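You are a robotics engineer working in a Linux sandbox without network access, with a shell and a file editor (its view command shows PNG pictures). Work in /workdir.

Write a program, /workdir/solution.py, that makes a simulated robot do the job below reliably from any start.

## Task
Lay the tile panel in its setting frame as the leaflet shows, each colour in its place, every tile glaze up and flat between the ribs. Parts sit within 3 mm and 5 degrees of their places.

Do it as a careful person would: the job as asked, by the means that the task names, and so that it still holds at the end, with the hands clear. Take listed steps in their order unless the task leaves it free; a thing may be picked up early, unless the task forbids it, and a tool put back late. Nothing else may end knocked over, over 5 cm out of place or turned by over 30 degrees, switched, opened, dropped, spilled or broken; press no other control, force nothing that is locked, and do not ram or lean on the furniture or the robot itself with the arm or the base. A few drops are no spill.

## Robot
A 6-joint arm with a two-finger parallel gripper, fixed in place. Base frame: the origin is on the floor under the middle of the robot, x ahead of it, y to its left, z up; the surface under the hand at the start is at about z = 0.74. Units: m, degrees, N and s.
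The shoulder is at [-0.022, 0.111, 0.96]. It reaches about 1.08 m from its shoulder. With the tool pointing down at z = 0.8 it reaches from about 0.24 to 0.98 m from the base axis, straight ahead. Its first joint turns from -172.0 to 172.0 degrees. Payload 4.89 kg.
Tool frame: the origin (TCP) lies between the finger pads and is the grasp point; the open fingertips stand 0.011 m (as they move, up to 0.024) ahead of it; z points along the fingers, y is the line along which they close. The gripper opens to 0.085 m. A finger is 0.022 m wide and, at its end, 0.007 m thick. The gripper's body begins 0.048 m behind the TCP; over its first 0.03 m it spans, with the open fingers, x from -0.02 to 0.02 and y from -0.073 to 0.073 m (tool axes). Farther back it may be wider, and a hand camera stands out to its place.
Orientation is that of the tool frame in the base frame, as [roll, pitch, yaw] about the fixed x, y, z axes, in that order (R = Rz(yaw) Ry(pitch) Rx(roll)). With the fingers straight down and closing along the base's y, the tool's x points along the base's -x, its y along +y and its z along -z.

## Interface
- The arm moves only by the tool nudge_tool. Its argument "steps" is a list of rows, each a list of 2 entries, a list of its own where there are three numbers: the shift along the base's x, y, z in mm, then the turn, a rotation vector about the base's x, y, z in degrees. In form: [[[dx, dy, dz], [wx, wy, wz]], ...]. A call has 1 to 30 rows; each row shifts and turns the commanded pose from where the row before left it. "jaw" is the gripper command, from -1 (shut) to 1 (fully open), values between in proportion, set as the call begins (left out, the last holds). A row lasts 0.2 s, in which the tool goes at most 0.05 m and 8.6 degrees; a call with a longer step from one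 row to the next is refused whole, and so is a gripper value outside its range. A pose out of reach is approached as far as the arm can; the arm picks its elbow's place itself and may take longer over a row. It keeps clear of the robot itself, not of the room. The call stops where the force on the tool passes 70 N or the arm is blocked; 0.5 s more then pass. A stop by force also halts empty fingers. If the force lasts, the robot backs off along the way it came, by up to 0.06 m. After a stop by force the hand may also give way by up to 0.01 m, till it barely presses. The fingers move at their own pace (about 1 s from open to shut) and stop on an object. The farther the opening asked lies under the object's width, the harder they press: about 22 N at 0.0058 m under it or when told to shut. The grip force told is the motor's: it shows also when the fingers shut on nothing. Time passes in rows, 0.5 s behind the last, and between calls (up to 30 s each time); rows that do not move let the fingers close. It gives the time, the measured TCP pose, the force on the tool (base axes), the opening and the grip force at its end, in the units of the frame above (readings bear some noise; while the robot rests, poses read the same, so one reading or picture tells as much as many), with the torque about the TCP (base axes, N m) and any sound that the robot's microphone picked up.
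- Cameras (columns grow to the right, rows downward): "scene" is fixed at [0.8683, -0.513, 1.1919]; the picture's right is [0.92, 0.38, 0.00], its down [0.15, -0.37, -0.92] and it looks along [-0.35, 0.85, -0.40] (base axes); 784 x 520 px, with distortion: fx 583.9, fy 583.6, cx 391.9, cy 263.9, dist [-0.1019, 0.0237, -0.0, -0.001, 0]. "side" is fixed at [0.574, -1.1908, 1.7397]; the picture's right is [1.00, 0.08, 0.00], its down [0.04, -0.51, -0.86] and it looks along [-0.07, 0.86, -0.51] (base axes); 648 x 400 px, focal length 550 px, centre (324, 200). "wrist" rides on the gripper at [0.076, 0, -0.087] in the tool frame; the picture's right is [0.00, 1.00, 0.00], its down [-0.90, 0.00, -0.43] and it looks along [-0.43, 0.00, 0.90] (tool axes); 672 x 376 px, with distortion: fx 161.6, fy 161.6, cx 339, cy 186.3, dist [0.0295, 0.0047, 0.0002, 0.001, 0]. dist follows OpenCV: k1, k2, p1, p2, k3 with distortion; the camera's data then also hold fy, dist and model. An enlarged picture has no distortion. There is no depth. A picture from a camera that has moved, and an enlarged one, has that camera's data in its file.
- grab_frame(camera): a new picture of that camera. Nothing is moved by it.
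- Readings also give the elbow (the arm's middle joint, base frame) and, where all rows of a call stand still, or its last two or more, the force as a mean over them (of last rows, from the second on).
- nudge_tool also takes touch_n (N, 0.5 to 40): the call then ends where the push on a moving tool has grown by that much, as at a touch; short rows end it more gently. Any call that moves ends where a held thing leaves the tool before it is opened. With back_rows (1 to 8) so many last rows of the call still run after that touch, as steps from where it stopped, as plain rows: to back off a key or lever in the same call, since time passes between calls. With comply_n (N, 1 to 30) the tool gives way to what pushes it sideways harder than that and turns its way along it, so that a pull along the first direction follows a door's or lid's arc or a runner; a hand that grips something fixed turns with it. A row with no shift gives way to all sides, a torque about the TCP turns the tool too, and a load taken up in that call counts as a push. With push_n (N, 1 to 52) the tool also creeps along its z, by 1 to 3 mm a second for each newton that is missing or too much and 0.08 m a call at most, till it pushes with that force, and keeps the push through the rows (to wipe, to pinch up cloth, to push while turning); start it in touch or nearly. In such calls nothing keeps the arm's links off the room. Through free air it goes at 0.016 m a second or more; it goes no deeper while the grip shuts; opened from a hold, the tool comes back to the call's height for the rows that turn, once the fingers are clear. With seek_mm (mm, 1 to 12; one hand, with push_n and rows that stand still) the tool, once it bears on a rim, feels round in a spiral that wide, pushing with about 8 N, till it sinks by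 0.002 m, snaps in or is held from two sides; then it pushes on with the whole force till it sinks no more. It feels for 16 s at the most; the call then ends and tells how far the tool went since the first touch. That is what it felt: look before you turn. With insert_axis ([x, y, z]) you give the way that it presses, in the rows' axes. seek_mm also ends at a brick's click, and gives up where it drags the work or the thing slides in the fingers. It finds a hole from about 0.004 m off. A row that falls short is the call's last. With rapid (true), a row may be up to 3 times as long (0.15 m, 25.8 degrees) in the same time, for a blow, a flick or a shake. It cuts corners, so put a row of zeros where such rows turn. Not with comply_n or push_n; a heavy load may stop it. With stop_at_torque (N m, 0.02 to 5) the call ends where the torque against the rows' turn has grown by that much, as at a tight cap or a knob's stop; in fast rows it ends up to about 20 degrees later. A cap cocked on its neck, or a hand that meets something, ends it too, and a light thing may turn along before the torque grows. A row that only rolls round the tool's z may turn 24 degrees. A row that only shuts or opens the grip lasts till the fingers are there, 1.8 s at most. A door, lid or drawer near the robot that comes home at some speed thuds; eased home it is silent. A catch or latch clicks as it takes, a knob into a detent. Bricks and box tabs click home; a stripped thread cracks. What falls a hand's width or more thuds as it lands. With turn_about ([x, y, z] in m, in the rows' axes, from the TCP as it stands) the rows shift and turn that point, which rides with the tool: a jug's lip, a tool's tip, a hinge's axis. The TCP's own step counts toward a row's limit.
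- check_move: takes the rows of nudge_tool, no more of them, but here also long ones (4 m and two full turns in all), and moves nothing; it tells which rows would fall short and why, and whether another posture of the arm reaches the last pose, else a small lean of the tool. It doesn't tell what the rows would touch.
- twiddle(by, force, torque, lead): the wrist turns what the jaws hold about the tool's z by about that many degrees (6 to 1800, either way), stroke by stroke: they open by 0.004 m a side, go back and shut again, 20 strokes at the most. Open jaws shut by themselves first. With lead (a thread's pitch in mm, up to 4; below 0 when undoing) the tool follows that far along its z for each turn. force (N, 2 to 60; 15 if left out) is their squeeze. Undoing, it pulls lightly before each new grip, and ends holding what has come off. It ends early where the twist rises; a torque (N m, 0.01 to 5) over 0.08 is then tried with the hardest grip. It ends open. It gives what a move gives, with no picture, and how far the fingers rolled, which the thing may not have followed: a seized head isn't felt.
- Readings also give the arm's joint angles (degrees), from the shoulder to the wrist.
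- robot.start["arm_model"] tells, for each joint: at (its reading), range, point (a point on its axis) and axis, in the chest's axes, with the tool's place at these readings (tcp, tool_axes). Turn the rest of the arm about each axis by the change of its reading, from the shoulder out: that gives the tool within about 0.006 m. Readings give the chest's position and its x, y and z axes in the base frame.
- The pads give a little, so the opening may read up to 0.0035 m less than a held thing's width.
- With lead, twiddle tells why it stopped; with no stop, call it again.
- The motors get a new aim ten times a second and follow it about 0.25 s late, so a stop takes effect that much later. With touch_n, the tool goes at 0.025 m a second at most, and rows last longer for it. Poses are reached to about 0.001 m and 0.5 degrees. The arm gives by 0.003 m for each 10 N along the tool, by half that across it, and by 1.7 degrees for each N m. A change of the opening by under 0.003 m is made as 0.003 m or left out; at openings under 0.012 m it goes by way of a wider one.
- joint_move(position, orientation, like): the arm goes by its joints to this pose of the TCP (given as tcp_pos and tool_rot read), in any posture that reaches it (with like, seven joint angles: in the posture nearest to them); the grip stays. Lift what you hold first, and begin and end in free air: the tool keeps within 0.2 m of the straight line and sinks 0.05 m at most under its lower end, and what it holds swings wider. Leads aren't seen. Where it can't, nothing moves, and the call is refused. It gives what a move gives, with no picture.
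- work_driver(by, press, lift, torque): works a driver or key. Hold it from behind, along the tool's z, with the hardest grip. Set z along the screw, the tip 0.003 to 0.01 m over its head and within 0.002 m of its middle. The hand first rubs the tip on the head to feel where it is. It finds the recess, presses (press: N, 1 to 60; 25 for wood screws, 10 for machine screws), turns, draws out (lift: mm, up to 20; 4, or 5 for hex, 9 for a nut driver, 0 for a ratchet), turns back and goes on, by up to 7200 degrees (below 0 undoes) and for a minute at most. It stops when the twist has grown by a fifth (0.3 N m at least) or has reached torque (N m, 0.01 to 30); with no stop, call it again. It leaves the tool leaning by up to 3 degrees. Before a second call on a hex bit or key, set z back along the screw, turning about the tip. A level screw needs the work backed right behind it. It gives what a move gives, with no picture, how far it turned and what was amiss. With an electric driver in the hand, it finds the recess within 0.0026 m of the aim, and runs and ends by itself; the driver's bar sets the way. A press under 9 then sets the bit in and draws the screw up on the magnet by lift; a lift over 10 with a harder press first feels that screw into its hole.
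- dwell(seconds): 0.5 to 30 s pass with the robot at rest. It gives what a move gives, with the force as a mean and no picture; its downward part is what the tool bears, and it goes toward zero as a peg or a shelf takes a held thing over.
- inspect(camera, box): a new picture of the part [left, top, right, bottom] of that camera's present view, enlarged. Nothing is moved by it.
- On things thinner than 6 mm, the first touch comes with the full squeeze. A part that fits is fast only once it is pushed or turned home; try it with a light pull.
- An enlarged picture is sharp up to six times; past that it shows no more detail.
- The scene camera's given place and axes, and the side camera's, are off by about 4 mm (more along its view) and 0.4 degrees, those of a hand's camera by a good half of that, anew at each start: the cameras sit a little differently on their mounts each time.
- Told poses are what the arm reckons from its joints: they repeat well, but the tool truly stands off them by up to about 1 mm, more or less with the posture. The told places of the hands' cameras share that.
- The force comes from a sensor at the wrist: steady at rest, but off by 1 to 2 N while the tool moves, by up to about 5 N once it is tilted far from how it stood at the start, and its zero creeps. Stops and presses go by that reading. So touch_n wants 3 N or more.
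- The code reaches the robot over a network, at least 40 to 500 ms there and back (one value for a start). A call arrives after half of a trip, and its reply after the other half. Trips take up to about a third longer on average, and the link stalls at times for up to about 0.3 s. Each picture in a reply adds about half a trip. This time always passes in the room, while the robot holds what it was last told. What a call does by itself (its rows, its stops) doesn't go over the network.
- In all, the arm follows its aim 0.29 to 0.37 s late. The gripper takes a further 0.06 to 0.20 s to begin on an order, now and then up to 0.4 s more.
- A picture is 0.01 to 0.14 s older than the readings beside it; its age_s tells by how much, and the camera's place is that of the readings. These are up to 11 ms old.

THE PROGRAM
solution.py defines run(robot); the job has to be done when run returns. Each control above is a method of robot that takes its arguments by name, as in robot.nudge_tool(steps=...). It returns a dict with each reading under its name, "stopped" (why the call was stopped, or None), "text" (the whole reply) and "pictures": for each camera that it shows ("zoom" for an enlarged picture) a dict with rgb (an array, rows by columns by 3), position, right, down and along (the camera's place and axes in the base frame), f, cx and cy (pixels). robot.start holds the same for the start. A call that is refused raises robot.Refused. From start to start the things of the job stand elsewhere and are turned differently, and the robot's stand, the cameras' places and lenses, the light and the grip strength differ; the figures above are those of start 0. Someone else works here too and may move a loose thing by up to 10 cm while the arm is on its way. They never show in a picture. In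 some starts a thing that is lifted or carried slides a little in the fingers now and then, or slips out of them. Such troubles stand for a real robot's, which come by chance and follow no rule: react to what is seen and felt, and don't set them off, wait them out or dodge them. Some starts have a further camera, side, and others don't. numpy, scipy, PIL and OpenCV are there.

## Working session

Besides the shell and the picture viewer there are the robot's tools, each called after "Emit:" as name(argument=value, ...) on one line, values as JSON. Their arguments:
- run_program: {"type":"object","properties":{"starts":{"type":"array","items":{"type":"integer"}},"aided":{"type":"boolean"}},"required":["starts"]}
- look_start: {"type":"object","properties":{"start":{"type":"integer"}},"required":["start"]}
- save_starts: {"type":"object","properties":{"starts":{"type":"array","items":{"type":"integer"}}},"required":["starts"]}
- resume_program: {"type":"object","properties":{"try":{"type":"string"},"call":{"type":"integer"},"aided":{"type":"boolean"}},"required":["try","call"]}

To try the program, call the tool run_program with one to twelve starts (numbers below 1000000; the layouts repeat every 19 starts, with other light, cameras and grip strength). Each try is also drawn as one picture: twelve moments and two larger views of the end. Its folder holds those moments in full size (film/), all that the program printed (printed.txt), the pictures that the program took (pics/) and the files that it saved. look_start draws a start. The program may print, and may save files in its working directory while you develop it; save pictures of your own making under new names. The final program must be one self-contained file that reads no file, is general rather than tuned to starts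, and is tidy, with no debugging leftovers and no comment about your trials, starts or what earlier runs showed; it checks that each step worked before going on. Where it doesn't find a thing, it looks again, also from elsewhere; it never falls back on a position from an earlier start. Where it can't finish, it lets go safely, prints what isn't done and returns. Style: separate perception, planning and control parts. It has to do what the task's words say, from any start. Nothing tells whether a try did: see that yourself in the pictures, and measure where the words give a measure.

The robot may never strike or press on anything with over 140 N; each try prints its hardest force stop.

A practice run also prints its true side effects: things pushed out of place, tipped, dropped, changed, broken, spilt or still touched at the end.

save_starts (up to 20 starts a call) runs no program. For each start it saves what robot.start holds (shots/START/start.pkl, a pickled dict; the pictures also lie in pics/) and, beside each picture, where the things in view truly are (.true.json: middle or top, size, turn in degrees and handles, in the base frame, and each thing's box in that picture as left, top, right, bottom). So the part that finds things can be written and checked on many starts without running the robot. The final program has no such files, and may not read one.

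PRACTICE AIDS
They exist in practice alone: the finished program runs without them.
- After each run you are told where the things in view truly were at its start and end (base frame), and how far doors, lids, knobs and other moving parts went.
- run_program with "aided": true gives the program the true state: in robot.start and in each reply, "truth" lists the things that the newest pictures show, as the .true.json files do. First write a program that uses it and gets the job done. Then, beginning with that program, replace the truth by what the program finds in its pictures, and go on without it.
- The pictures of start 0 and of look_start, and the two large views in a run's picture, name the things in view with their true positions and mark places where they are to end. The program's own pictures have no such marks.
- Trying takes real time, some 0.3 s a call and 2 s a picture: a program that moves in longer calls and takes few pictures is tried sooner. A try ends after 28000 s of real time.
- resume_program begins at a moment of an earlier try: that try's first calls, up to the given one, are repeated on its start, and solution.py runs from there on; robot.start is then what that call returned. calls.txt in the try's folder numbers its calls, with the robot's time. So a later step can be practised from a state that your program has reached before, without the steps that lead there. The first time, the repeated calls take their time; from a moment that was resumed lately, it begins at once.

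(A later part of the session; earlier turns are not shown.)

```bash
cd /workdir && wc -l src/*.py && cat build.sh && ls runs | tail -20
```

```text
  230 src/1_job.py
  588 src/2_perception.py
  289 src/3_planning.py
  120 src/4_control.py
  423 src/5_main.py
 1650 total
#!/bin/sh
cd /workdir; cat src/[1-9]_*.py > lib.py; cp lib.py solution.py
[ "$1" = dev ] && cat src/z_dev.txt >> solution.py
[ -n "$2" ] && cat $2 >> solution.py
python3 -m pyflakes lib.py 2>/dev/null; python3 -c "import lib"
002_start0
003_start0
004_start0
005_start0
006_start0
007_start0
008_start0
008_start13
008_start5
008_start6
009_start0
010_start0
011_start0
012_start0
012_start13
013_start13
013_start5
```

```bash
cd /workdir && cat src/1_job.py src/2_perception.py
```

```text
"""Lay the herringbone tile panel in its setting frame, as its leaflet shows.

The laid tiles leave no room for a finger, so each tile is held by the top of its sides,
measured in the hand, lined up just over the ribs, let in, and pressed to feel that it lies flat.

Lengths are in metres and angles in degrees. Unless said otherwise, coordinates are the panel's:
origin on the bench under the middle of the frame, x to the right, y away from FRONT, z up.
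"""
import itertools
from dataclasses import dataclass, replace

import cv2
import numpy as np
from scipy import ndimage, optimize
from scipy.spatial.transform import Rotation

# ======================================================================================
# The parts and the design
# ======================================================================================

TILE_WIDTH, TILE_LENGTH, TILE_THICK, TILE_BEVEL = 0.038, 0.080, 0.011, 0.002
SHAPES = {"long": (TILE_LENGTH, TILE_WIDTH), "square": (TILE_WIDTH, TILE_WIDTH)}

COLUMNS, ROWS, PITCH = 8, 4, 0.042
FRAME_HALF = np.array([0.175, 0.091])
FLOOR_Z, RIB_Z, RIB_WIDTH = 0.005, 0.009, 0.0023
BEAD_Z = RIB_Z - RIB_WIDTH / 2
LAID_Z = FLOOR_Z + TILE_THICK
BRACKET_ARM, BRACKET_THICK = 0.030, 0.0085
BENCH_HEIGHTS = np.arange(0.70, 0.801, 0.02)

# The leaflet's two laying steps. Each entry: colour, first column, first row, columns, rows.
LEAFLET = (
    (("white", 0, 3, 1, 1), ("grey", 0, 1, 1, 2), ("grey", 1, 2, 1, 2), ("grey", 2, 3, 1, 1),
     ("green", 0, 0, 2, 1), ("green", 1, 1, 2, 1), ("green", 2, 2, 2, 1), ("green", 3, 3, 2, 1),
     ("white", 2, 0, 1, 1), ("white", 3, 0, 1, 2)),
    (("white", 4, 1, 1, 2), ("white", 5, 2, 1, 2), ("grey", 4, 0, 2, 1), ("grey", 5, 1, 2, 1),
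     ("grey", 6, 2, 2, 1), ("green", 7, 0, 1, 2), ("white", 6, 3, 1, 1), ("green", 6, 0, 1, 1),
     ("grey", 7, 3, 1, 1)),
)

UP = np.array([0.0, 0.0, 1.0])


def spin(axis, angle):
    """Rotation matrix for a turn about the axis 'x', 'y' or 'z'."""
    c, s = np.cos(np.radians(angle)), np.sin(np.radians(angle))
    return np.array({"x": [[1, 0, 0], [0, c, -s], [0, s, c]],
                     "y": [[c, 0, s], [0, 1, 0], [-s, 0, c]],
                     "z": [[c, -s, 0], [s, c, 0], [0, 0, 1]]}[axis])


def wrap(angle, period=360.0):
    return (angle + period / 2) % period - period / 2


def unit(vectors):
    return vectors / np.linalg.norm(vectors, axis=-1, keepdims=True)


@dataclass(frozen=True, eq=False)
class Pose:
    """A rigid placement: position p, and the axes as the columns of R."""
    p: np.ndarray
    R: np.ndarray

    @staticmethod
    def flat(x, y, z, yaw=0.0):
        return Pose(np.array([x, y, z], float), spin("z", yaw))

    @staticmethod
    def step(values):
        """From a shift and a rotation vector in radians."""
        return Pose(np.array(values[:3], float), Rotation.from_rotvec(values[3:6]).as_matrix())

    def __matmul__(self, other):
        return Pose(self.apply(other.p), self.R @ other.R)

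    def inverse(self):
        return Pose(-self.p @ self.R, self.R.T)

    def apply(self, points):
        return np.asarray(points) @ self.R.T + self.p

    def local(self, points):
        return (np.asarray(points) - self.p) @ self.R

    @property
    def yaw(self):
        return np.degrees(np.arctan2(self.R[1, 0], self.R[0, 0]))

    @property
    def tilt(self):
        return np.degrees(np.arccos(min(1.0, abs(self.R[2, 2]))))


@dataclass(frozen=True, eq=False)
class Tile:
    """A tile, or the place for one. Its own x runs along its length."""
    shape: str
    pose: Pose
    votes: tuple = ()    # the colours it was seen to have, the newest first

    @property
    def colour(self):
        return max(self.votes, key=self.votes.count, default="")

    @property
    def half(self):
        return np.array([*SHAPES[self.shape], TILE_THICK]) / 2

    @property
    def kind(self):
        return f"{self.colour} {self.shape}"

    @property
    def symmetry(self):
        return 180.0 if self.shape == "long" else 90.0

    @property
    def on_bench(self):
        """Whether it lies flat on the bench itself."""
        return self.corners[:, 2].max() < TILE_THICK + 0.0015

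    def top_points(self, inset=0.0, count=5):
        """A grid over the upper face."""
        x, y = (np.linspace(inset - h, h - inset, count) for h in self.half[:2])
        return self.pose.apply([(a, b, self.half[2]) for a in x for b in y])

    @property
    def corners(self):
        return self.pose.apply(list(itertools.product(*zip(-self.half, self.half))))

    def gap(self, points):
        """How far outside the tile's footprint the points lie; below zero inside it."""
        return box_gap(self.pose.local(points)[..., :2], self.half[:2])

    def clearance(self, points):
        """How far beside or above the tile the points lie."""
        return np.maximum(self.gap(points), self.pose.local(points)[..., 2] - self.half[2])

    def apart(self, other):
        """The largest distance between matching corners, seen from above."""
        turn = abs(wrap(self.pose.yaw - other.pose.yaw, self.symmetry))
        return np.linalg.norm((self.pose.p - other.pose.p)[:2]) + np.radians(turn) * self.half[0]

    def overlaps(self, other, depth=0.006):
        return min(self.gap(other.top_points()).min(), other.gap(self.top_points()).min()) < -depth


def box_gap(points, half):
    outside = np.abs(points) - half
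    return np.linalg.norm(np.maximum(outside, 0), axis=-1) + np.minimum(outside.max(axis=-1), 0)


def make_place(colour, column, row, columns, rows):
    x, y = (column + (columns - COLUMNS) / 2) * PITCH, (row + (rows - ROWS) / 2) * PITCH
    pose = Pose.flat(x, y, FLOOR_Z + TILE_THICK / 2, 90.0 if rows >= columns else 0.0)
    return Tile("long" if columns * rows == 2 else "square", pose, (colour,))


STEPS = [[make_place(*entry) for entry in step] for step in LEAFLET]
PLACES = [place for step in STEPS for place in step]


def rib_samples():
    """Points along the bright beads on top of the ribs, and the directions across them."""
    owner = np.zeros((COLUMNS, ROWS), int)
    for index, (_, column, row, columns, rows) in enumerate(itertools.chain(*LEAFLET)):
        owner[column:column + columns, row:row + rows] = index
    points, across = [], []
    for (i, j), share in itertools.product(np.ndindex(COLUMNS, ROWS), (0.22, 0.41, 0.59, 0.78)):
        if i + 1 < COLUMNS and owner[i, j] != owner[i + 1, j]:
            points.append((i + 1, j + share))
            across.append((1.0, 0.0, 0.0))
        if j + 1 < ROWS and owner[i, j] != owner[i, j + 1]:
            points.append((i + share, j + 1))
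            across.append((0.0, 1.0, 0.0))
    points = (np.array(points) - (COLUMNS / 2, ROWS / 2)) * PITCH
    return np.c_[points, np.full(len(points), BEAD_Z)], np.array(across)


RIB_POINTS, RIB_ACROSS = rib_samples()
RIM_POINTS = np.array([(*(FRAME_HALF - 0.003) * np.roll((side, along), axis), RIB_Z)
                       for axis in (0, 1) for side in (-1, 1) for along in np.linspace(-1, 1, 40)])

# ======================================================================================
# The hand's shape (tool coordinates)
# ======================================================================================

MAX_OPENING, FINGER_HALF_WIDTH, FINGER_THICK = 0.085, 0.011, 0.0075


def fingertip(opening):
    """How far ahead of the TCP the fingers end; they swing forward as they close."""
    return np.sqrt(0.057 ** 2 - (opening / 2 - 0.0056) ** 2) - 0.0325


def finger_points(opening, side):
    tip = fingertip(opening)
    return np.array([(x, side * (opening / 2 + y), tip - z)
                     for x in np.linspace(-FINGER_HALF_WIDTH, FINGER_HALF_WIDTH, 5)
                     for y in (0.0, FINGER_THICK) for z in (0.0, 0.006, 0.012)])


def tip_points(opening):
    return np.vstack([finger_points(opening, side) for side in (-1, 1)])


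def linkage_points(opening, side):
    tip = fingertip(opening)
    return np.array([(sign * x, side * y, z) for sign in (-1, 1) for x, y, z in (
        (0.012, opening / 2, tip - 0.010), (0.012, opening / 2 + 0.011, tip - 0.010),
        (0.020, opening / 2 - 0.002, tip - 0.040), (0.020, opening / 2 + 0.024, tip - 0.040),
        (0.020, 0.060 + 0.15 * opening, -0.060), (0.020, 0.0, -0.050))])


BODY_POINTS = np.array(
    [(r * np.cos(a), r * np.sin(a), z) for r, z in ((0.040, -0.09), (0.042, -0.17), (0.050, -0.26))
     for a in np.radians(np.arange(0, 360, 30))]
    + [(x, y, z) for y in (-0.016, 0.016) for x, z in (
        (-0.057, -0.080), (-0.057, -0.120), (0.065, -0.090), (0.088, -0.080), (0.100, -0.105))])


def hand_points(opening):
    return np.vstack([tip_points(opening), linkage_points(opening, -1), linkage_points(opening, 1),
                      BODY_POINTS])



# ======================================================================================
# Perception
# ======================================================================================

# From log RGB to tones: lightness, warmth (red over blue) and greenness.
TONE_MATRIX = np.array([[1 / 3, 1 / 3, 1 / 3], [0.7, 0.0, -0.7], [-0.5, 1.0, -0.5]], np.float32)


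def told_camera(picture):
    axes = np.array([picture["right"], picture["down"], picture["along"]], float).T
    return Pose(np.array(picture["position"], float), Rotation.from_matrix(axes).as_matrix())


class View:
    """An undistorted picture and its camera's pose. Tones are NaN where nothing can be seen."""

    def __init__(self, picture, pose):
        self.pose = pose
        self.K = np.array([[picture["f"], 0, picture["cx"]], [0, picture["f"], picture["cy"]], [0, 0, 1]])
        logs = np.log(np.asarray(picture["rgb"], np.float32) + 12)
        self.tones = cv2.GaussianBlur(logs @ TONE_MATRIX.T, (0, 0), 0.7)

    def hide(self, points):
        """Blanks the outline of a convex thing in front of the camera."""
        mask = np.zeros(self.tones.shape[:2], np.uint8)
        pixels = np.clip(self.project(points), -20000, 20000).astype(np.int32)
        cv2.fillConvexPoly(mask, cv2.convexHull(pixels), 1)
        self.tones[cv2.dilate(mask, np.ones((5, 5), np.uint8)) > 0] = np.nan

    def project(self, points):
        image = self.pose.local(points) @ self.K.T
        return image[..., :2] / np.maximum(image[..., 2:], 1e-4)

    def sample(self, points):
        points = np.asarray(points)
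        pixels = self.project(points).reshape(-1, points.shape[-2], 2).astype(np.float32)
        tones = cv2.remap(self.tones, pixels, None, cv2.INTER_LINEAR, borderValue=(np.nan,) * 3)
        return tones.reshape(points.shape)

    def plan(self, plane, size, cell):
        """The tones on a plane, around its origin: columns run along its x, rows along its y."""
        corner = plane.apply([-(size[0] - 1) / 2 * cell, -(size[1] - 1) / 2 * cell, 0.0])
        axes = np.c_[plane.R[:, :2] * cell, corner - self.pose.p]
        matrix = self.K @ self.pose.R.T @ axes
        tones = cv2.warpPerspective(self.tones, matrix, size, borderValue=(np.nan,) * 3,
                                    flags=cv2.INTER_LINEAR | cv2.WARP_INVERSE_MAP)
        depth = matrix[2, 0] * np.arange(size[0]) + matrix[2, 1] * np.arange(size[1])[:, None]
        tones[depth + matrix[2, 2] <= 0] = np.nan
        return tones


def plan_point(plane, size, cell, row, column):
    return plane.apply([(column - (size[0] - 1) / 2) * cell, (row - (size[1] - 1) / 2) * cell, 0.0])


def shifted(image, columns, rows):
    """Each pixel takes the value found that far from it."""
    matrix = np.array([[1, 0, columns], [0, 1, rows]], np.float32)
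    return cv2.warpAffine(image, matrix, image.shape[1::-1], flags=cv2.INTER_LINEAR | cv2.WARP_INVERSE_MAP)


def mean_box(image, columns, rows):
    return cv2.blur(image, (int(columns) | 1, int(rows) | 1), borderType=cv2.BORDER_CONSTANT)


def robust_solve(jacobian, offsets, prior, noise):
    """Least squares that discounts outliers, given the likely size of each unknown and each error."""
    solution = np.zeros(jacobian.shape[1])
    for spread in (8, 4, 2, 1.5, 1.5):
        weights = 1 / (1 + ((offsets - jacobian @ solution) / (spread * noise)) ** 2) / noise ** 2
        normal = jacobian.T @ (jacobian * weights[:, None]) + np.diag(1 / np.square(prior))
        solution = np.linalg.solve(normal, jacobian.T @ (weights * offsets))
    return solution


def peak_offsets(scores, offsets):
    """For each row of scores, where its peak lies, to a fraction of a step, and its index."""
    best = np.clip(scores.argmax(axis=1), 1, len(offsets) - 2)
    low, mid, high = (scores[np.arange(len(best)), best + k] for k in (-1, 0, 1))
    fraction = np.clip((high - low) / np.maximum(2 * (2 * mid - low - high), 1e-9), -1, 1)
    return offsets[best] + fraction * (offsets[1] - offsets[0]), best


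# ---- the frame -------------------------------------------------------------------------

def frame_guesses(view, middle, span, heights, count):
    """Poses of dark rectangles of the frame's size on a lighter ground, the likeliest first."""
    cell = 0.005
    size = (int(span / cell),) * 2
    half, strip = FRAME_HALF / cell, 0.008 / cell
    found = []
    for z, yaw in itertools.product(heights, range(0, 180, 3)):
        plane = Pose.flat(middle[0], middle[1], z + RIB_Z, yaw)
        light = view.plan(plane, size, cell)[..., 0]
        seen = np.isfinite(light).astype(np.float32)
        light = np.nan_to_num(light)
        contrasts = []
        for axis, box in ((0, (1, 1.8 * half[1])), (1, (1.8 * half[0], 1))):
            offset = np.eye(2)[axis]
            valid = shifted(seen, *offset * strip) * shifted(seen, *-offset * strip) > 0.99
            rise = (shifted(light, *offset * strip) - shifted(light, *-offset * strip)) * valid
            rise = mean_box(np.clip(rise, -0.8, 0.8), *box)
            contrasts += [sign * shifted(rise, *sign * offset * half) for sign in (-1, 1)]
        score = np.min(contrasts, axis=0) + np.mean(contrasts, axis=0)
        row, column = np.unravel_index(score.argmax(), score.shape)
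        x, y, _ = plan_point(plane, size, cell, row, column)
        found.append((score[row, column], Pose.flat(x, y, z, yaw)))
    guesses = []
    for score, pose in sorted(found, key=lambda item: -item[0]):
        if score > 0.4 and all(np.linalg.norm(pose.p - other.p) > 0.15 for other in guesses):
            guesses.append(pose)
    return guesses[:count]


def sight_ribs(view, frame, reach):
    """Finds the beads within reach of where a frame at this pose has them.

    Returns their indices and, in the camera's coordinates, the planes of sight that hold them."""
    points, along = frame.apply(RIB_POINTS), np.cross(RIB_ACROSS, UP) @ frame.R.T
    across = unit(np.cross(along, points - view.pose.p))
    step = RIB_WIDTH / 10
    offsets = np.arange(-reach - RIB_WIDTH, reach + RIB_WIDTH, step)
    lines = points[:, None] + offsets[:, None] * across[:, None]
    profiles = np.mean([view.sample(lines + t * along[:, None])[..., 0]
                        for t in np.linspace(-0.003, 0.003, 5)], axis=0)
< truncated lines 356-528 >
...es).all(axis=1)
            slopes = np.nan_to_num(slopes)
            found, best = peak_offsets(slopes * np.exp(-0.5 * (offsets / reach) ** 2), offsets)
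            local, normal = tile.pose.local(points), across @ tile.pose.R
            # A tile's foot is blurred by its shadow and its own side, so it counts for less.
            doubt = np.where(local[:, 2] < 0, 2.0, 1.0)
            pixel = np.linalg.norm(points - view.pose.p, axis=1) / view.K[0, 0]
            parts.append([column[seen] for column in (
                np.c_[normal, np.cross(local, normal)], found, side, doubt, pixel,
                slopes[np.arange(len(best)), best] > EDGE_CLEAR)])
        rows, misses, sides, doubt, pixel, good = map(np.concatenate, zip(*parts))
        change = robust_solve(rows[good], (misses + rows @ total)[good], prior, doubt[good] * reach / 6) - total
        total = total + change
        tile = replace(tile, pose=start @ Pose.step(total))
    on_edge = good & (np.abs(misses - rows @ change) < doubt * np.clip(pixel, 0.0005, 0.0008))
    return tile, np.array([on_edge[sides == k].mean() if np.any(sides == k) else np.nan
                           for k in range(4)])


def best_matches(views, tile, turns, shifts, penalties, count, slack=0.0005):
    """Of the tile turned about its middle and then shifted in all these ways, those most on edges.

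    Returns pairs of a score and a tile."""
    axes = turns @ tile.pose.R
    by_side = []
    for view in views:
        points, _, across, sides = own_outline(tile.half, (view.pose.p - tile.pose.p) @ axes)
        points, across = ((vectors @ axes.transpose(0, 2, 1))[:, None] for vectors in (points, across))
        points = points + tile.pose.p + shifts[:, None]
        change = view.sample(points + slack * across) - view.sample(points - slack * across)
        evidence = edge_evidence(np.nan_to_num(np.linalg.norm(change, axis=-1)) / 2)
        by_side.append([evidence[..., sides == k].mean(axis=-1) for k in range(4)])
    by_side = np.mean(by_side, axis=0)
    scores = by_side.mean(axis=0) + 0.5 * by_side.min(axis=0) - penalties
    matches = []
    for turn, shift in zip(*np.unravel_index(np.argsort(-scores, axis=None)[:30 * count], scores.shape)):
        match = replace(tile, pose=Pose(tile.pose.p + shifts[shift], axes[turn]))
        if all(np.abs(match.corners - other.corners).max() > 0.0022 for _, other in matches):
            matches.append((scores[turn, shift], match))
        if len(matches) == count:
            break
    return matches


def likeness(view, tile):
    """How well a view bears a tile out: edges all round it and none across its face."""
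    def evidence(points, along, across, reach):
        slopes = edge_profiles(view, points, along, across, reach)[1][:, 4:-4]
        return edge_evidence(np.nan_to_num(slopes))

    points, along, across, sides = outline(tile, view.pose.p)
    border = evidence(points, along, across, 0.0002).max(axis=1)
    border = [border[sides == k].mean() for k in range(4)]
    lines = 0.0
    for axis in (0, 1):
        spots = np.outer((-0.7, -0.35, 0.0, 0.35, 0.7), tile.half * np.eye(3)[1 - axis]) + tile.half[2] * UP
        along, across = (np.tile(tile.pose.R[:, k], (5, 1)) for k in (1 - axis, axis))
        inside = evidence(tile.pose.apply(spots), along, across, tile.half[axis] - 0.003)
        lines = max(lines, np.sort(inside, axis=0)[1].max())
    return np.mean(border) + 0.5 * np.min(border) - 0.3 * lines


def find_in_hand(view, tool, held):
    """Measures a held tile, which may have slid or pivoted between the pads; None if it isn't seen.

    Both held and the result are in tool coordinates."""
    def fit(guess, shift, turn):
        own = np.abs(held.pose.R.T)
        return fit_tile([view], guess, np.r_[own @ shift, own @ turn], (0.0012, 0.001, 0.001))

    expected = replace(held, pose=tool @ held.pose)
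    pitches = np.arange(-30, 31, 2.0)
    turns = Rotation.from_rotvec(np.outer(pitches, tool.R[:, 1]), degrees=True).as_matrix()
    slides = np.array([(x, 0.0, z) for x in range(-16, 17) for z in range(-4, 7)]) / 1000
    penalties = 0.004 * np.abs(pitches)[:, None] + np.abs(slides) @ [5.0, 0.0, 12.0]
    fits = [fit(expected, (0.001, 0.0005, 0.0001), (0.0005, 0.0005, 0.003))]
    fits += [fit(guess, (0.001, 0.0005, 0.0005), (0.001, 0.01, 0.005))
             for _, guess in best_matches([view], expected, turns, slides @ tool.R.T, penalties, 12)]
    scores = [likeness(view, tile) - 10 * np.abs(tile.corners - expected.corners).max() for tile, _ in fits]
    scores[0] += 0.1
    tile, sides = fits[int(np.argmax(scores))]
    return replace(tile, pose=tool.inverse() @ tile.pose) if np.mean(sides) > 0.6 else None


def face_tones(view, tile):
    """The tones seen on a tile's upper face."""
    tones = view.sample(tile.top_points(inset=0.005, count=9))
    return tones[np.isfinite(tones[:, 0])]


class Palette:
    """Tells wood and glazes apart, by comparison with the bench and the neutral frame."""

    def __init__(self, view):
        ribs = view.sample(RIB_POINTS)
        ring = [(x, sign * (FRAME_HALF[1] + y), 0.0) for x in np.linspace(-0.13, 0.13, 30)
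                for y in (0.014, 0.022) for sign in (-1, 1)]
        self.neutral = np.nanmedian(ribs, axis=0)[1:]
        self.wood = np.nanmedian(view.sample(ring), axis=0)[1:] - self.neutral

    def woodiness(self, tones):
        """About 1 for the bench's hue and 0 for a neutral one."""
        return (tones[..., 1:] - self.neutral) @ self.wood / (self.wood @ self.wood)

    def greenness(self, tones):
        return tones[..., 2] - self.neutral[1]

    def is_wood(self, tones):
        return (self.woodiness(tones) > 0.5) & (self.greenness(tones) < self.wood[1] + 0.12)

    def is_green(self, face):
        """Glare whitens part of a face, so its greener part counts."""
        return np.percentile(self.greenness(face), 65) > 0.13

    def is_floor(self, views, tile):
        """Whether what looks like a tile on the frame is as dark as its rim, and so an empty place."""
        over = []
        for view in views:
            face, rim = face_tones(view, tile), view.sample(RIM_POINTS)[:, 0]
            if len(face) and np.isfinite(rim).any() and not self.is_green(face):
                over.append(np.median(face[:, 0]) - np.nanpercentile(rim, 40))
        return bool(over) and on_frame(tile.pose.p) and np.median(over) < 0.22

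    def is_gone(self, view, tile):
        """Whether bare bench shows where the tile lay."""
        face = face_tones(view, tile)
        return len(face) > 20 and self.is_wood(face).mean() > 0.4

    def glaze(self, view, tile):
        """The colour of a tile that lies on the bench, or None if it shows no glaze or no bench round it."""
        face = face_tones(view, tile)
        ring = tile.top_points(inset=-0.028, count=21) - TILE_THICK * UP
        around, gap = view.sample(ring), tile.gap(ring)
        wood = self.is_wood(around)
        if len(face) < 30 or self.is_wood(face).mean() > 0.1 or wood[(gap > 0.005) & (gap < 0.016)].mean() < 0.15:
            return None
        if self.is_green(face):
            return "green"
        return "white" if np.median(face[:, 0]) - np.median(around[wood, 0]) > 0.2 else "grey"


def on_frame(points, margin=0.0):
    return box_gap(np.asarray(points)[..., :2], FRAME_HALF) < margin


def on_rib(points):
    """Whether points over the frame are over a rib or the rim, and not over a place."""
    return np.min([place.gap(points) for place in PLACES], axis=0) > 0.0008


def find_loose_tiles(view, palette, middle, span):
    """The tiles that lie flat on the bench in a square of this span."""
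    found = []
    for guess in tile_guesses(view, palette, middle, span):
        if on_frame(guess.top_points(), -0.003).any() or not palette.glaze(view, guess):
            continue
        tile, sides = fit_tile([view], guess)
        colour = palette.glaze(view, tile)
        if colour and np.all(sides >= 0.3) and sides.mean() >= 0.6:
            found.append((sides.mean() + 0.3 * (tile.shape == "long"), replace(tile, votes=(colour,))))
    tiles = []
    for _, tile in sorted(found, key=lambda item: -item[0]):
        if not any(tile.overlaps(other) for other in tiles):
            tiles.append(tile)
    return tiles


def merge_tiles(known, found):
    """Brings known tiles up to date with those just found. A square may be half of a long tile."""
    tiles = list(known)
    for new in found:
        rivals = [old for old in tiles if old.overlaps(new)]
        if new.shape == "square" and any(old.shape == "long" for old in rivals):
            continue
        same = [old for old in rivals if old.shape == new.shape and old.apart(new) < 0.008]
        tiles = [old for old in tiles if old not in rivals]
        tiles.append(replace(new, votes=new.votes + (same[0].votes if same else ())))
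    return tiles


def ground_heights(points, tiles):
    """How high the bench, the frame or one of the tiles stands under each point."""
    heights = np.where(on_frame(points), np.where(on_rib(points), RIB_Z, FLOOR_Z), 0.0)
    for tile in tiles:
        heights = np.maximum(heights, (tile.gap(points) < -0.001) * (tile.pose.p[2] + tile.half[2]))
    return heights


def headroom(tile, others):
    """The least gap between a tile's underside and what is under it; below zero where they cut."""
    underside = tile.top_points(inset=0.003, count=40) - TILE_THICK * tile.pose.R[:, 2]
    near = [other for other in others if np.linalg.norm(other.pose.p - tile.pose.p) < 0.09]
    return np.min(underside[:, 2] - ground_heights(underside, near))


def stray_guesses(views, palette, middle, span):
    """Rough poses of whatever looks like a tile, at any height and tilt, the best first."""
    tilts = np.array([(a, b, 0.0) for a in range(-35, 36, 5) for b in range(-16, 17, 4)])
    matches = []
    for view, support in itertools.product(views, (0.002, 0.009, 0.016)):
        guesses = (guess for guess in tile_guesses(view, palette, middle, span, support, 0.1)
                   if not palette.is_floor([view], guess))
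        for guess in itertools.islice(guesses, 30):
            turns = Rotation.from_rotvec(tilts @ guess.pose.R.T, degrees=True).as_matrix()
            sight = guess.pose.p - view.pose.p
            rises = np.outer(np.linspace(-0.004, 0.004, 5), sight / sight[2])
            matches += best_matches(views, guess, turns, rises, 0.002 * np.abs(tilts).sum(axis=1)[:, None], 2, 0.001)
    return [tile for _, tile in sorted(matches, key=lambda match: -match[0])]


def find_stray(views, palette, middle, span, known):
    """A tile besides the known ones, on the bench, the frame or other tiles, perhaps askew; or None."""
    resting = (guess for guess in stray_guesses(views, palette, middle, span)
               if abs(headroom(guess, known)) < 0.004)
    found = []
    for guess in itertools.islice(resting, 40):
        tile, sides = fit_tile(views, guess, (0.002,) * 3 + (0.05,) * 3, (0.002, 0.0012, 0.001))
        if np.all(sides > 0.5) and abs(headroom(tile, known)) < 0.0025 and not palette.is_floor(views, tile):
            found.append((sides.mean() + np.mean([likeness(view, tile) for view in views]), tile))
    score, tile = max(found, key=lambda item: item[0], default=(0.0, None))
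    return tile if score > 1.85 else None


def wrong_colours(view, palette):
    """The places of the finished panel that do not show their colour."""
    faces = [face_tones(view, place) for place in PLACES]
    light = np.array([np.median(face[:, 0]) if len(face) else np.nan for face in faces])
    between = np.mean([np.nanmedian(light[[place.colour == colour for place in PLACES]])
                       for colour in ("white", "grey")])
    seen = ["green" if len(face) and palette.is_green(face) else "white" if value > between else "grey"
            for face, value in zip(faces, light)]
    return [place for place, colour in zip(PLACES, seen) if colour != place.colour]


class BenchMap:
    """Where the bare bench has been seen. Whatever else stands on or behind it is an obstacle."""

    CELL, SIZE = 0.002, (800, 400)
    END_ROOM = 0.07    # how far the hand may stand out over the bench's ends

    def __init__(self):
        self.plane = Pose.flat(0, 0, 0)
        x, y = ((np.arange(n) - (n - 1) / 2) * self.CELL for n in self.SIZE)
        self.grid = np.stack([*np.meshgrid(x, y), np.zeros(self.SIZE[::-1])], axis=-1)
        self.bare = on_frame(self.grid, 0.012)
        self.low = self.tall = self.inside = None

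    def add(self, view, palette, tiles):
        wood = palette.is_wood(view.plan(self.plane, self.SIZE, self.CELL))
        near = np.linalg.norm(self.grid[..., :2] - view.pose.p[:2], axis=-1) < 1.6 * view.pose.p[2]
        self.bare |= wood & near
        for tile in tiles:
            corners = np.vstack([tile.top_points(-0.005, 2) - [0, 0, z] for z in (0, TILE_THICK)])
            shadow = view.pose.p + (corners - view.pose.p) / (1 - corners[:, 2:] / view.pose.p[2])
            patch = np.zeros(self.bare.shape, np.uint8)
            cv2.fillConvexPoly(patch, cv2.convexHull(self._cells(shadow).astype(np.int32)), 1)
            self.bare |= patch > 0
        self._derive()

    def _cells(self, points):
        return np.asarray(points)[..., :2] / self.CELL + (np.array(self.SIZE) - 1) / 2

    def _distances(self, blocked):
        out, into = (cv2.distanceTransform(mask.astype(np.uint8), cv2.DIST_L2, 5)
                     for mask in (~blocked, blocked))
        return (out - into) * self.CELL

    def _derive(self):
        def opened(mask, width):
            disc = cv2.getStructuringElement(cv2.MORPH_ELLIPSE, (int(width / self.CELL) | 1,) * 2)
            return cv2.morphologyEx(mask.astype(np.uint8), cv2.MORPH_OPEN, disc) > 0

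        labels, _ = ndimage.label(opened(self.bare, 0.006))
        bench = labels == labels[self.SIZE[1] // 2, self.SIZE[0] // 2]
        x, y = self.grid[..., 0], self.grid[..., 1]
        band, gaps = np.abs(y[:, 0]) < FRAME_HALF[1], np.where(bench, np.nan, x)
        left = np.percentile(np.nanmax(np.where(x < 0, gaps, np.nan)[band], axis=1), 90) + 0.006
        right = np.percentile(np.nanmin(np.where(x > 0, gaps, np.nan)[band], axis=1), 10) - 0.006
        front = max(y[bench].min(), -FRAME_HALF[1] - 0.045) + 0.004
        within = (x > left) & (x < right) & (y > front)
        beyond = (x < left - self.END_ROOM) | (x > right + self.END_ROOM)
        unknown = ~bench & (y > front)
        self.low = self._distances(opened(unknown & (within | (x > right + 0.015)), 0.008))
        self.tall = self._distances(opened(~opened(bench, 0.02) & (y > front) & (within | beyond), 0.05))
        self.inside = self._distances(~(bench & within))

    def lookup(self, field, points):
        cells = self._cells(points)
        return ndimage.map_coordinates(field, [cells[..., 1], cells[..., 0]], order=1, mode="nearest")
```

```bash
cd /workdir && sed -n 122,302p src/2_perception.py
```

```text
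    offsets = np.arange(-reach - RIB_WIDTH, reach + RIB_WIDTH, step)
    lines = points[:, None] + offsets[:, None] * across[:, None]
    profiles = np.mean([view.sample(lines + t * along[:, None])[..., 0]
                        for t in np.linspace(-0.003, 0.003, 5)], axis=0)
    slope = np.nan_to_num(ndimage.gaussian_filter1d(profiles, 1.5, axis=1, order=1))
    rise, fall = np.maximum(slope[:, :-10], 0), np.maximum(-slope[:, 10:], 0)
    found, best = peak_offsets(np.sqrt(rise * fall), offsets[5:-5])
    strength = np.minimum(rise, fall)[np.arange(len(best)), best]
    indices = np.nonzero(strength > 0.025)[0]
    rays = points + found[:, None] * across - view.pose.p
    return indices, unit(np.cross(along, rays))[indices] @ view.pose.R


def rib_errors(camera, frame, sighting):
    indices, planes = sighting
    return np.sum(camera.local(frame.apply(RIB_POINTS[indices])) * planes, axis=1)


def fit_frame(view, guess):
    """Refines a frame's pose on its beads. Returns it and the share of them that it explains."""
    frame, errors = guess, np.zeros(0)
    for reach in (0.014, 0.008, 0.003, 0.002):
        sighting = sight_ribs(view, frame, reach)
        if len(sighting[0]) < 20:
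            return guess, 0.0
        fit = optimize.least_squares(
            lambda v, start=frame, seen=sighting: rib_errors(
                view.pose, start @ Pose.step([v[0], v[1], v[2], 0, 0, v[3]]), seen),
            np.zeros(4), loss="soft_l1", f_scale=0.0004, x_scale=0.001, gtol=None)
        frame, errors = frame @ Pose.step([*fit.x[:3], 0, 0, fit.x[3]]), fit.fun
    allowed = 0.0005 + 0.001 * np.linalg.norm(view.pose.p - frame.p)
    return frame, np.sum(np.abs(errors) < allowed) / len(RIB_POINTS)


def locate_frame(view, middle, span, heights):
    """The frame's pose, or None. The ribs prove that it is the frame and tell which side is FRONT."""
    fits = [fit_frame(view, guess @ Pose.flat(0, 0, 0, turn))
            for z in heights for guess in frame_guesses(view, middle, span, [z], 1)
            for turn in (0, 180)]
    frame, share = max(fits, key=lambda fit: fit[1], default=(None, 0.0))
    return frame if share > 0.55 else None


def calibrate(views, touched):
    """Corrects the frame's pose, now near the origin, and the mount of the hand's camera.

    touched is a point on the frame's floor that the fingers felt: it ties heights to them.
    Returns the two corrections and the typical error that is left, and moves the views to match."""
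    told = [view.pose for view in views]
    prior = np.array([0.003] * 3 + [0.006] * 3)
    values, frame = np.zeros(12), Pose.flat(0, 0, 0)
    for reach in (0.008, 0.003, 0.0015):
        sightings = [sight_ribs(view, Pose.flat(0, 0, 0), reach) for view in views]

        def errors(v, seen=sightings):
            placed, mounted = Pose.step(v[:6]), Pose.step(v[6:])
            ribs = [rib_errors(camera @ mounted, placed, one) for camera, one in zip(told, seen)]
            height = placed.local(touched)[2] - FLOOR_Z
            level = np.repeat(0.2 * v[3:5], 20)
            return np.concatenate(ribs + [np.full(20, height), level, 0.0002 * v[6:] / prior])

        fit = optimize.least_squares(errors, values, loss="soft_l1", f_scale=0.0003,
                                     x_scale=0.001, gtol=None)
        values, frame, mount = fit.x, Pose.step(fit.x[:6]), Pose.step(fit.x[6:])
        for view, camera in zip(views, told):
            view.pose = frame.inverse() @ camera @ mount
    ribs = np.abs(fit.fun[:sum(len(indices) for indices, _ in sightings)])
    return frame, mount, np.median(ribs) if len(ribs) > 20 * len(views) else np.inf


# ---- tiles -----------------------------------------------------------------------------

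EDGE_FAINT, EDGE_CLEAR = 0.01, 0.04    # change of tone per millimetre


def edge_evidence(slope):
    """From 0 for no edge toward 1 for a very strong one."""
    excess = np.maximum(slope - EDGE_FAINT, 0)
    return excess / (excess + EDGE_CLEAR)


def edge_maps(tones):
    """For a plan with 1 mm cells: evidence of edges across its columns, and across its rows."""
    slopes = []
    for order in ((1, 0), (0, 1)):
        slope = cv2.Sobel(tones, cv2.CV_32F, *order, scale=1 / 8)
        slopes.append(np.nan_to_num(np.sqrt(cv2.transform(slope * slope, np.ones((1, 3))))))
    return [edge_evidence(slopes[axis] - slopes[1 - axis]) for axis in (0, 1)]


def tile_guesses(view, palette, middle, span, support=0.0, threshold=0.25):
    """Yields outlines of tiles that lie level at the height support, the best first."""
    cell = 0.001
    size = (int(span / cell),) * 2
    ramp = (np.arange(size[0]) - (size[0] - 1) / 2) * cell
    found = []
    for yaw in np.arange(0, 90, 3.0):
        planes = [Pose.flat(middle[0], middle[1], support + z, yaw)
                  for z in (TILE_BEVEL, TILE_THICK - TILE_BEVEL / 2)]
        plans = [view.plan(plane, size, cell) for plane in planes]
        foot, top = map(edge_maps, plans)
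        wood = palette.is_wood(plans[1]).astype(np.float32)
        eye = planes[0].local(view.pose.p)
        sides = {}
        for axis, sign in itertools.product((0, 1), (-1, 1)):
            # A side that faces the camera shows its foot, any other its top.
            facing = np.expand_dims(sign * (eye[axis] - ramp) > 0, axis)
            slack = np.ones((1, 3) if axis == 0 else (3, 1), np.uint8)
            sides[axis, sign] = cv2.dilate(np.where(facing, foot[axis], top[axis]), slack)
        for shape, turn in (("long", 0), ("long", 90), ("square", 0)):
            extent = np.array(SHAPES[shape][::-1 if turn else 1]) / cell
            evidence = []
            for (axis, sign), side in sides.items():
                box = np.where(np.arange(2) == axis, 1, extent - 6)
                evidence.append(shifted(mean_box(side, *box), *np.eye(2)[axis] * sign * extent / 2))
            clutter = mean_box(np.maximum(*top), *extent - 12) + 2 * mean_box(wood, *extent - 4)
            score = (np.min(evidence, axis=0) + np.mean(evidence, axis=0)) / 2 - clutter
            peaks = (score > threshold) & (score == cv2.dilate(score, np.ones((15, 15), np.uint8)))
            found += [(score[peak], shape, yaw + turn, planes[0], peak) for peak in zip(*np.nonzero(peaks))]
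    guesses = []
    for _, shape, yaw, plane, peak in sorted(found, key=lambda item: -item[0]):
        x, y, _ = plan_point(plane, size, cell, *peak)
        tile = Tile(shape, Pose.flat(x, y, support + TILE_THICK / 2, yaw))
        if all(tile.shape != other.shape or tile.apart(other) > 0.008 for other in guesses):
            guesses.append(tile)
            yield tile


def own_outline(half, eyes):
    """In a tile's own coordinates, for each eye: points on its silhouette, the directions along
    and across the silhouette there, and the side that each point belongs to."""
    core = half - TILE_BEVEL
    rim = []
    for side, (axis, sign) in enumerate(itertools.product((0, 1), (-1, 1))):
        stretch = core[1 - axis] - 0.005
        rim += [(sign * np.eye(3)[axis], np.eye(3)[1 - axis], t, side)
                for t in np.linspace(-stretch, stretch, int(stretch / 0.0035) + 1)]
    normal, along, t, sides = map(np.array, zip(*rim))
    # A side that faces the eye shows its foot, any other its top.
    level = np.where(eyes @ normal.T > np.abs(normal) @ core, -1, 1)[..., None] * UP
    points = (normal + level) * core + t[:, None] * along
    across = unit(np.cross(along, points - eyes[..., None, :]))
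    across *= np.sign(np.sum(across * (normal + level), axis=-1, keepdims=True))
    return points + TILE_BEVEL * across, along, across, sides


def outline(tile, eye):
    points, along, across, sides = own_outline(tile.half, tile.pose.local(eye))
    return tile.pose.apply(points), along @ tile.pose.R.T, across @ tile.pose.R.T, sides


def edge_profiles(view, points, along, across, reach):
    """The change of tone per millimetre on short lines across the given edges."""
    step = 0.00015
    offsets = np.arange(-reach - 4 * step, reach + 4.5 * step, step)
    lines = points[:, None] + offsets[:, None] * across[:, None]
    tones = np.mean([view.sample(lines + t * along[:, None])
                     for t in np.linspace(-0.003, 0.003, 7)], axis=0)
    slope = ndimage.gaussian_filter1d(tones, 1.3, axis=1, order=1, mode="nearest")
    return offsets, np.linalg.norm(slope, axis=2) * 0.001 / step


LEVEL_PRIOR = (0.004, 0.004, 1e-6, 1e-6, 1e-6, 0.08)


def fit_tile(views, tile, prior=LEVEL_PRIOR, reaches=(0.003, 0.0015, 0.001, 0.001)):
    """Fits a tile's silhouette to the edges in the views.

    prior: how far it may shift (m) and turn (rad) on its own axes. Returns the tile and, for
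    each side, the share of its visible length that lies on an edge (NaN if hidden)."""
    start, total = tile.pose, np.zeros(6)
    for reach in reaches:
        parts = []
        for view in views:
            points, along, across, side = outline(tile, view.pose.p)
            offsets, slopes = edge_profiles(view, points, along, across, reach)
            seen = np.isfinite(slopes).all(axis=1)
            slopes = np.nan_to_num(slopes)
            found, best = peak_offsets(slopes * np.exp(-0.5 * (offsets / reach) ** 2), offsets)
            local, normal = tile.pose.local(points), across @ tile.pose.R
            # A tile's foot is blurred by its shadow and its own side, so it counts for less.
```

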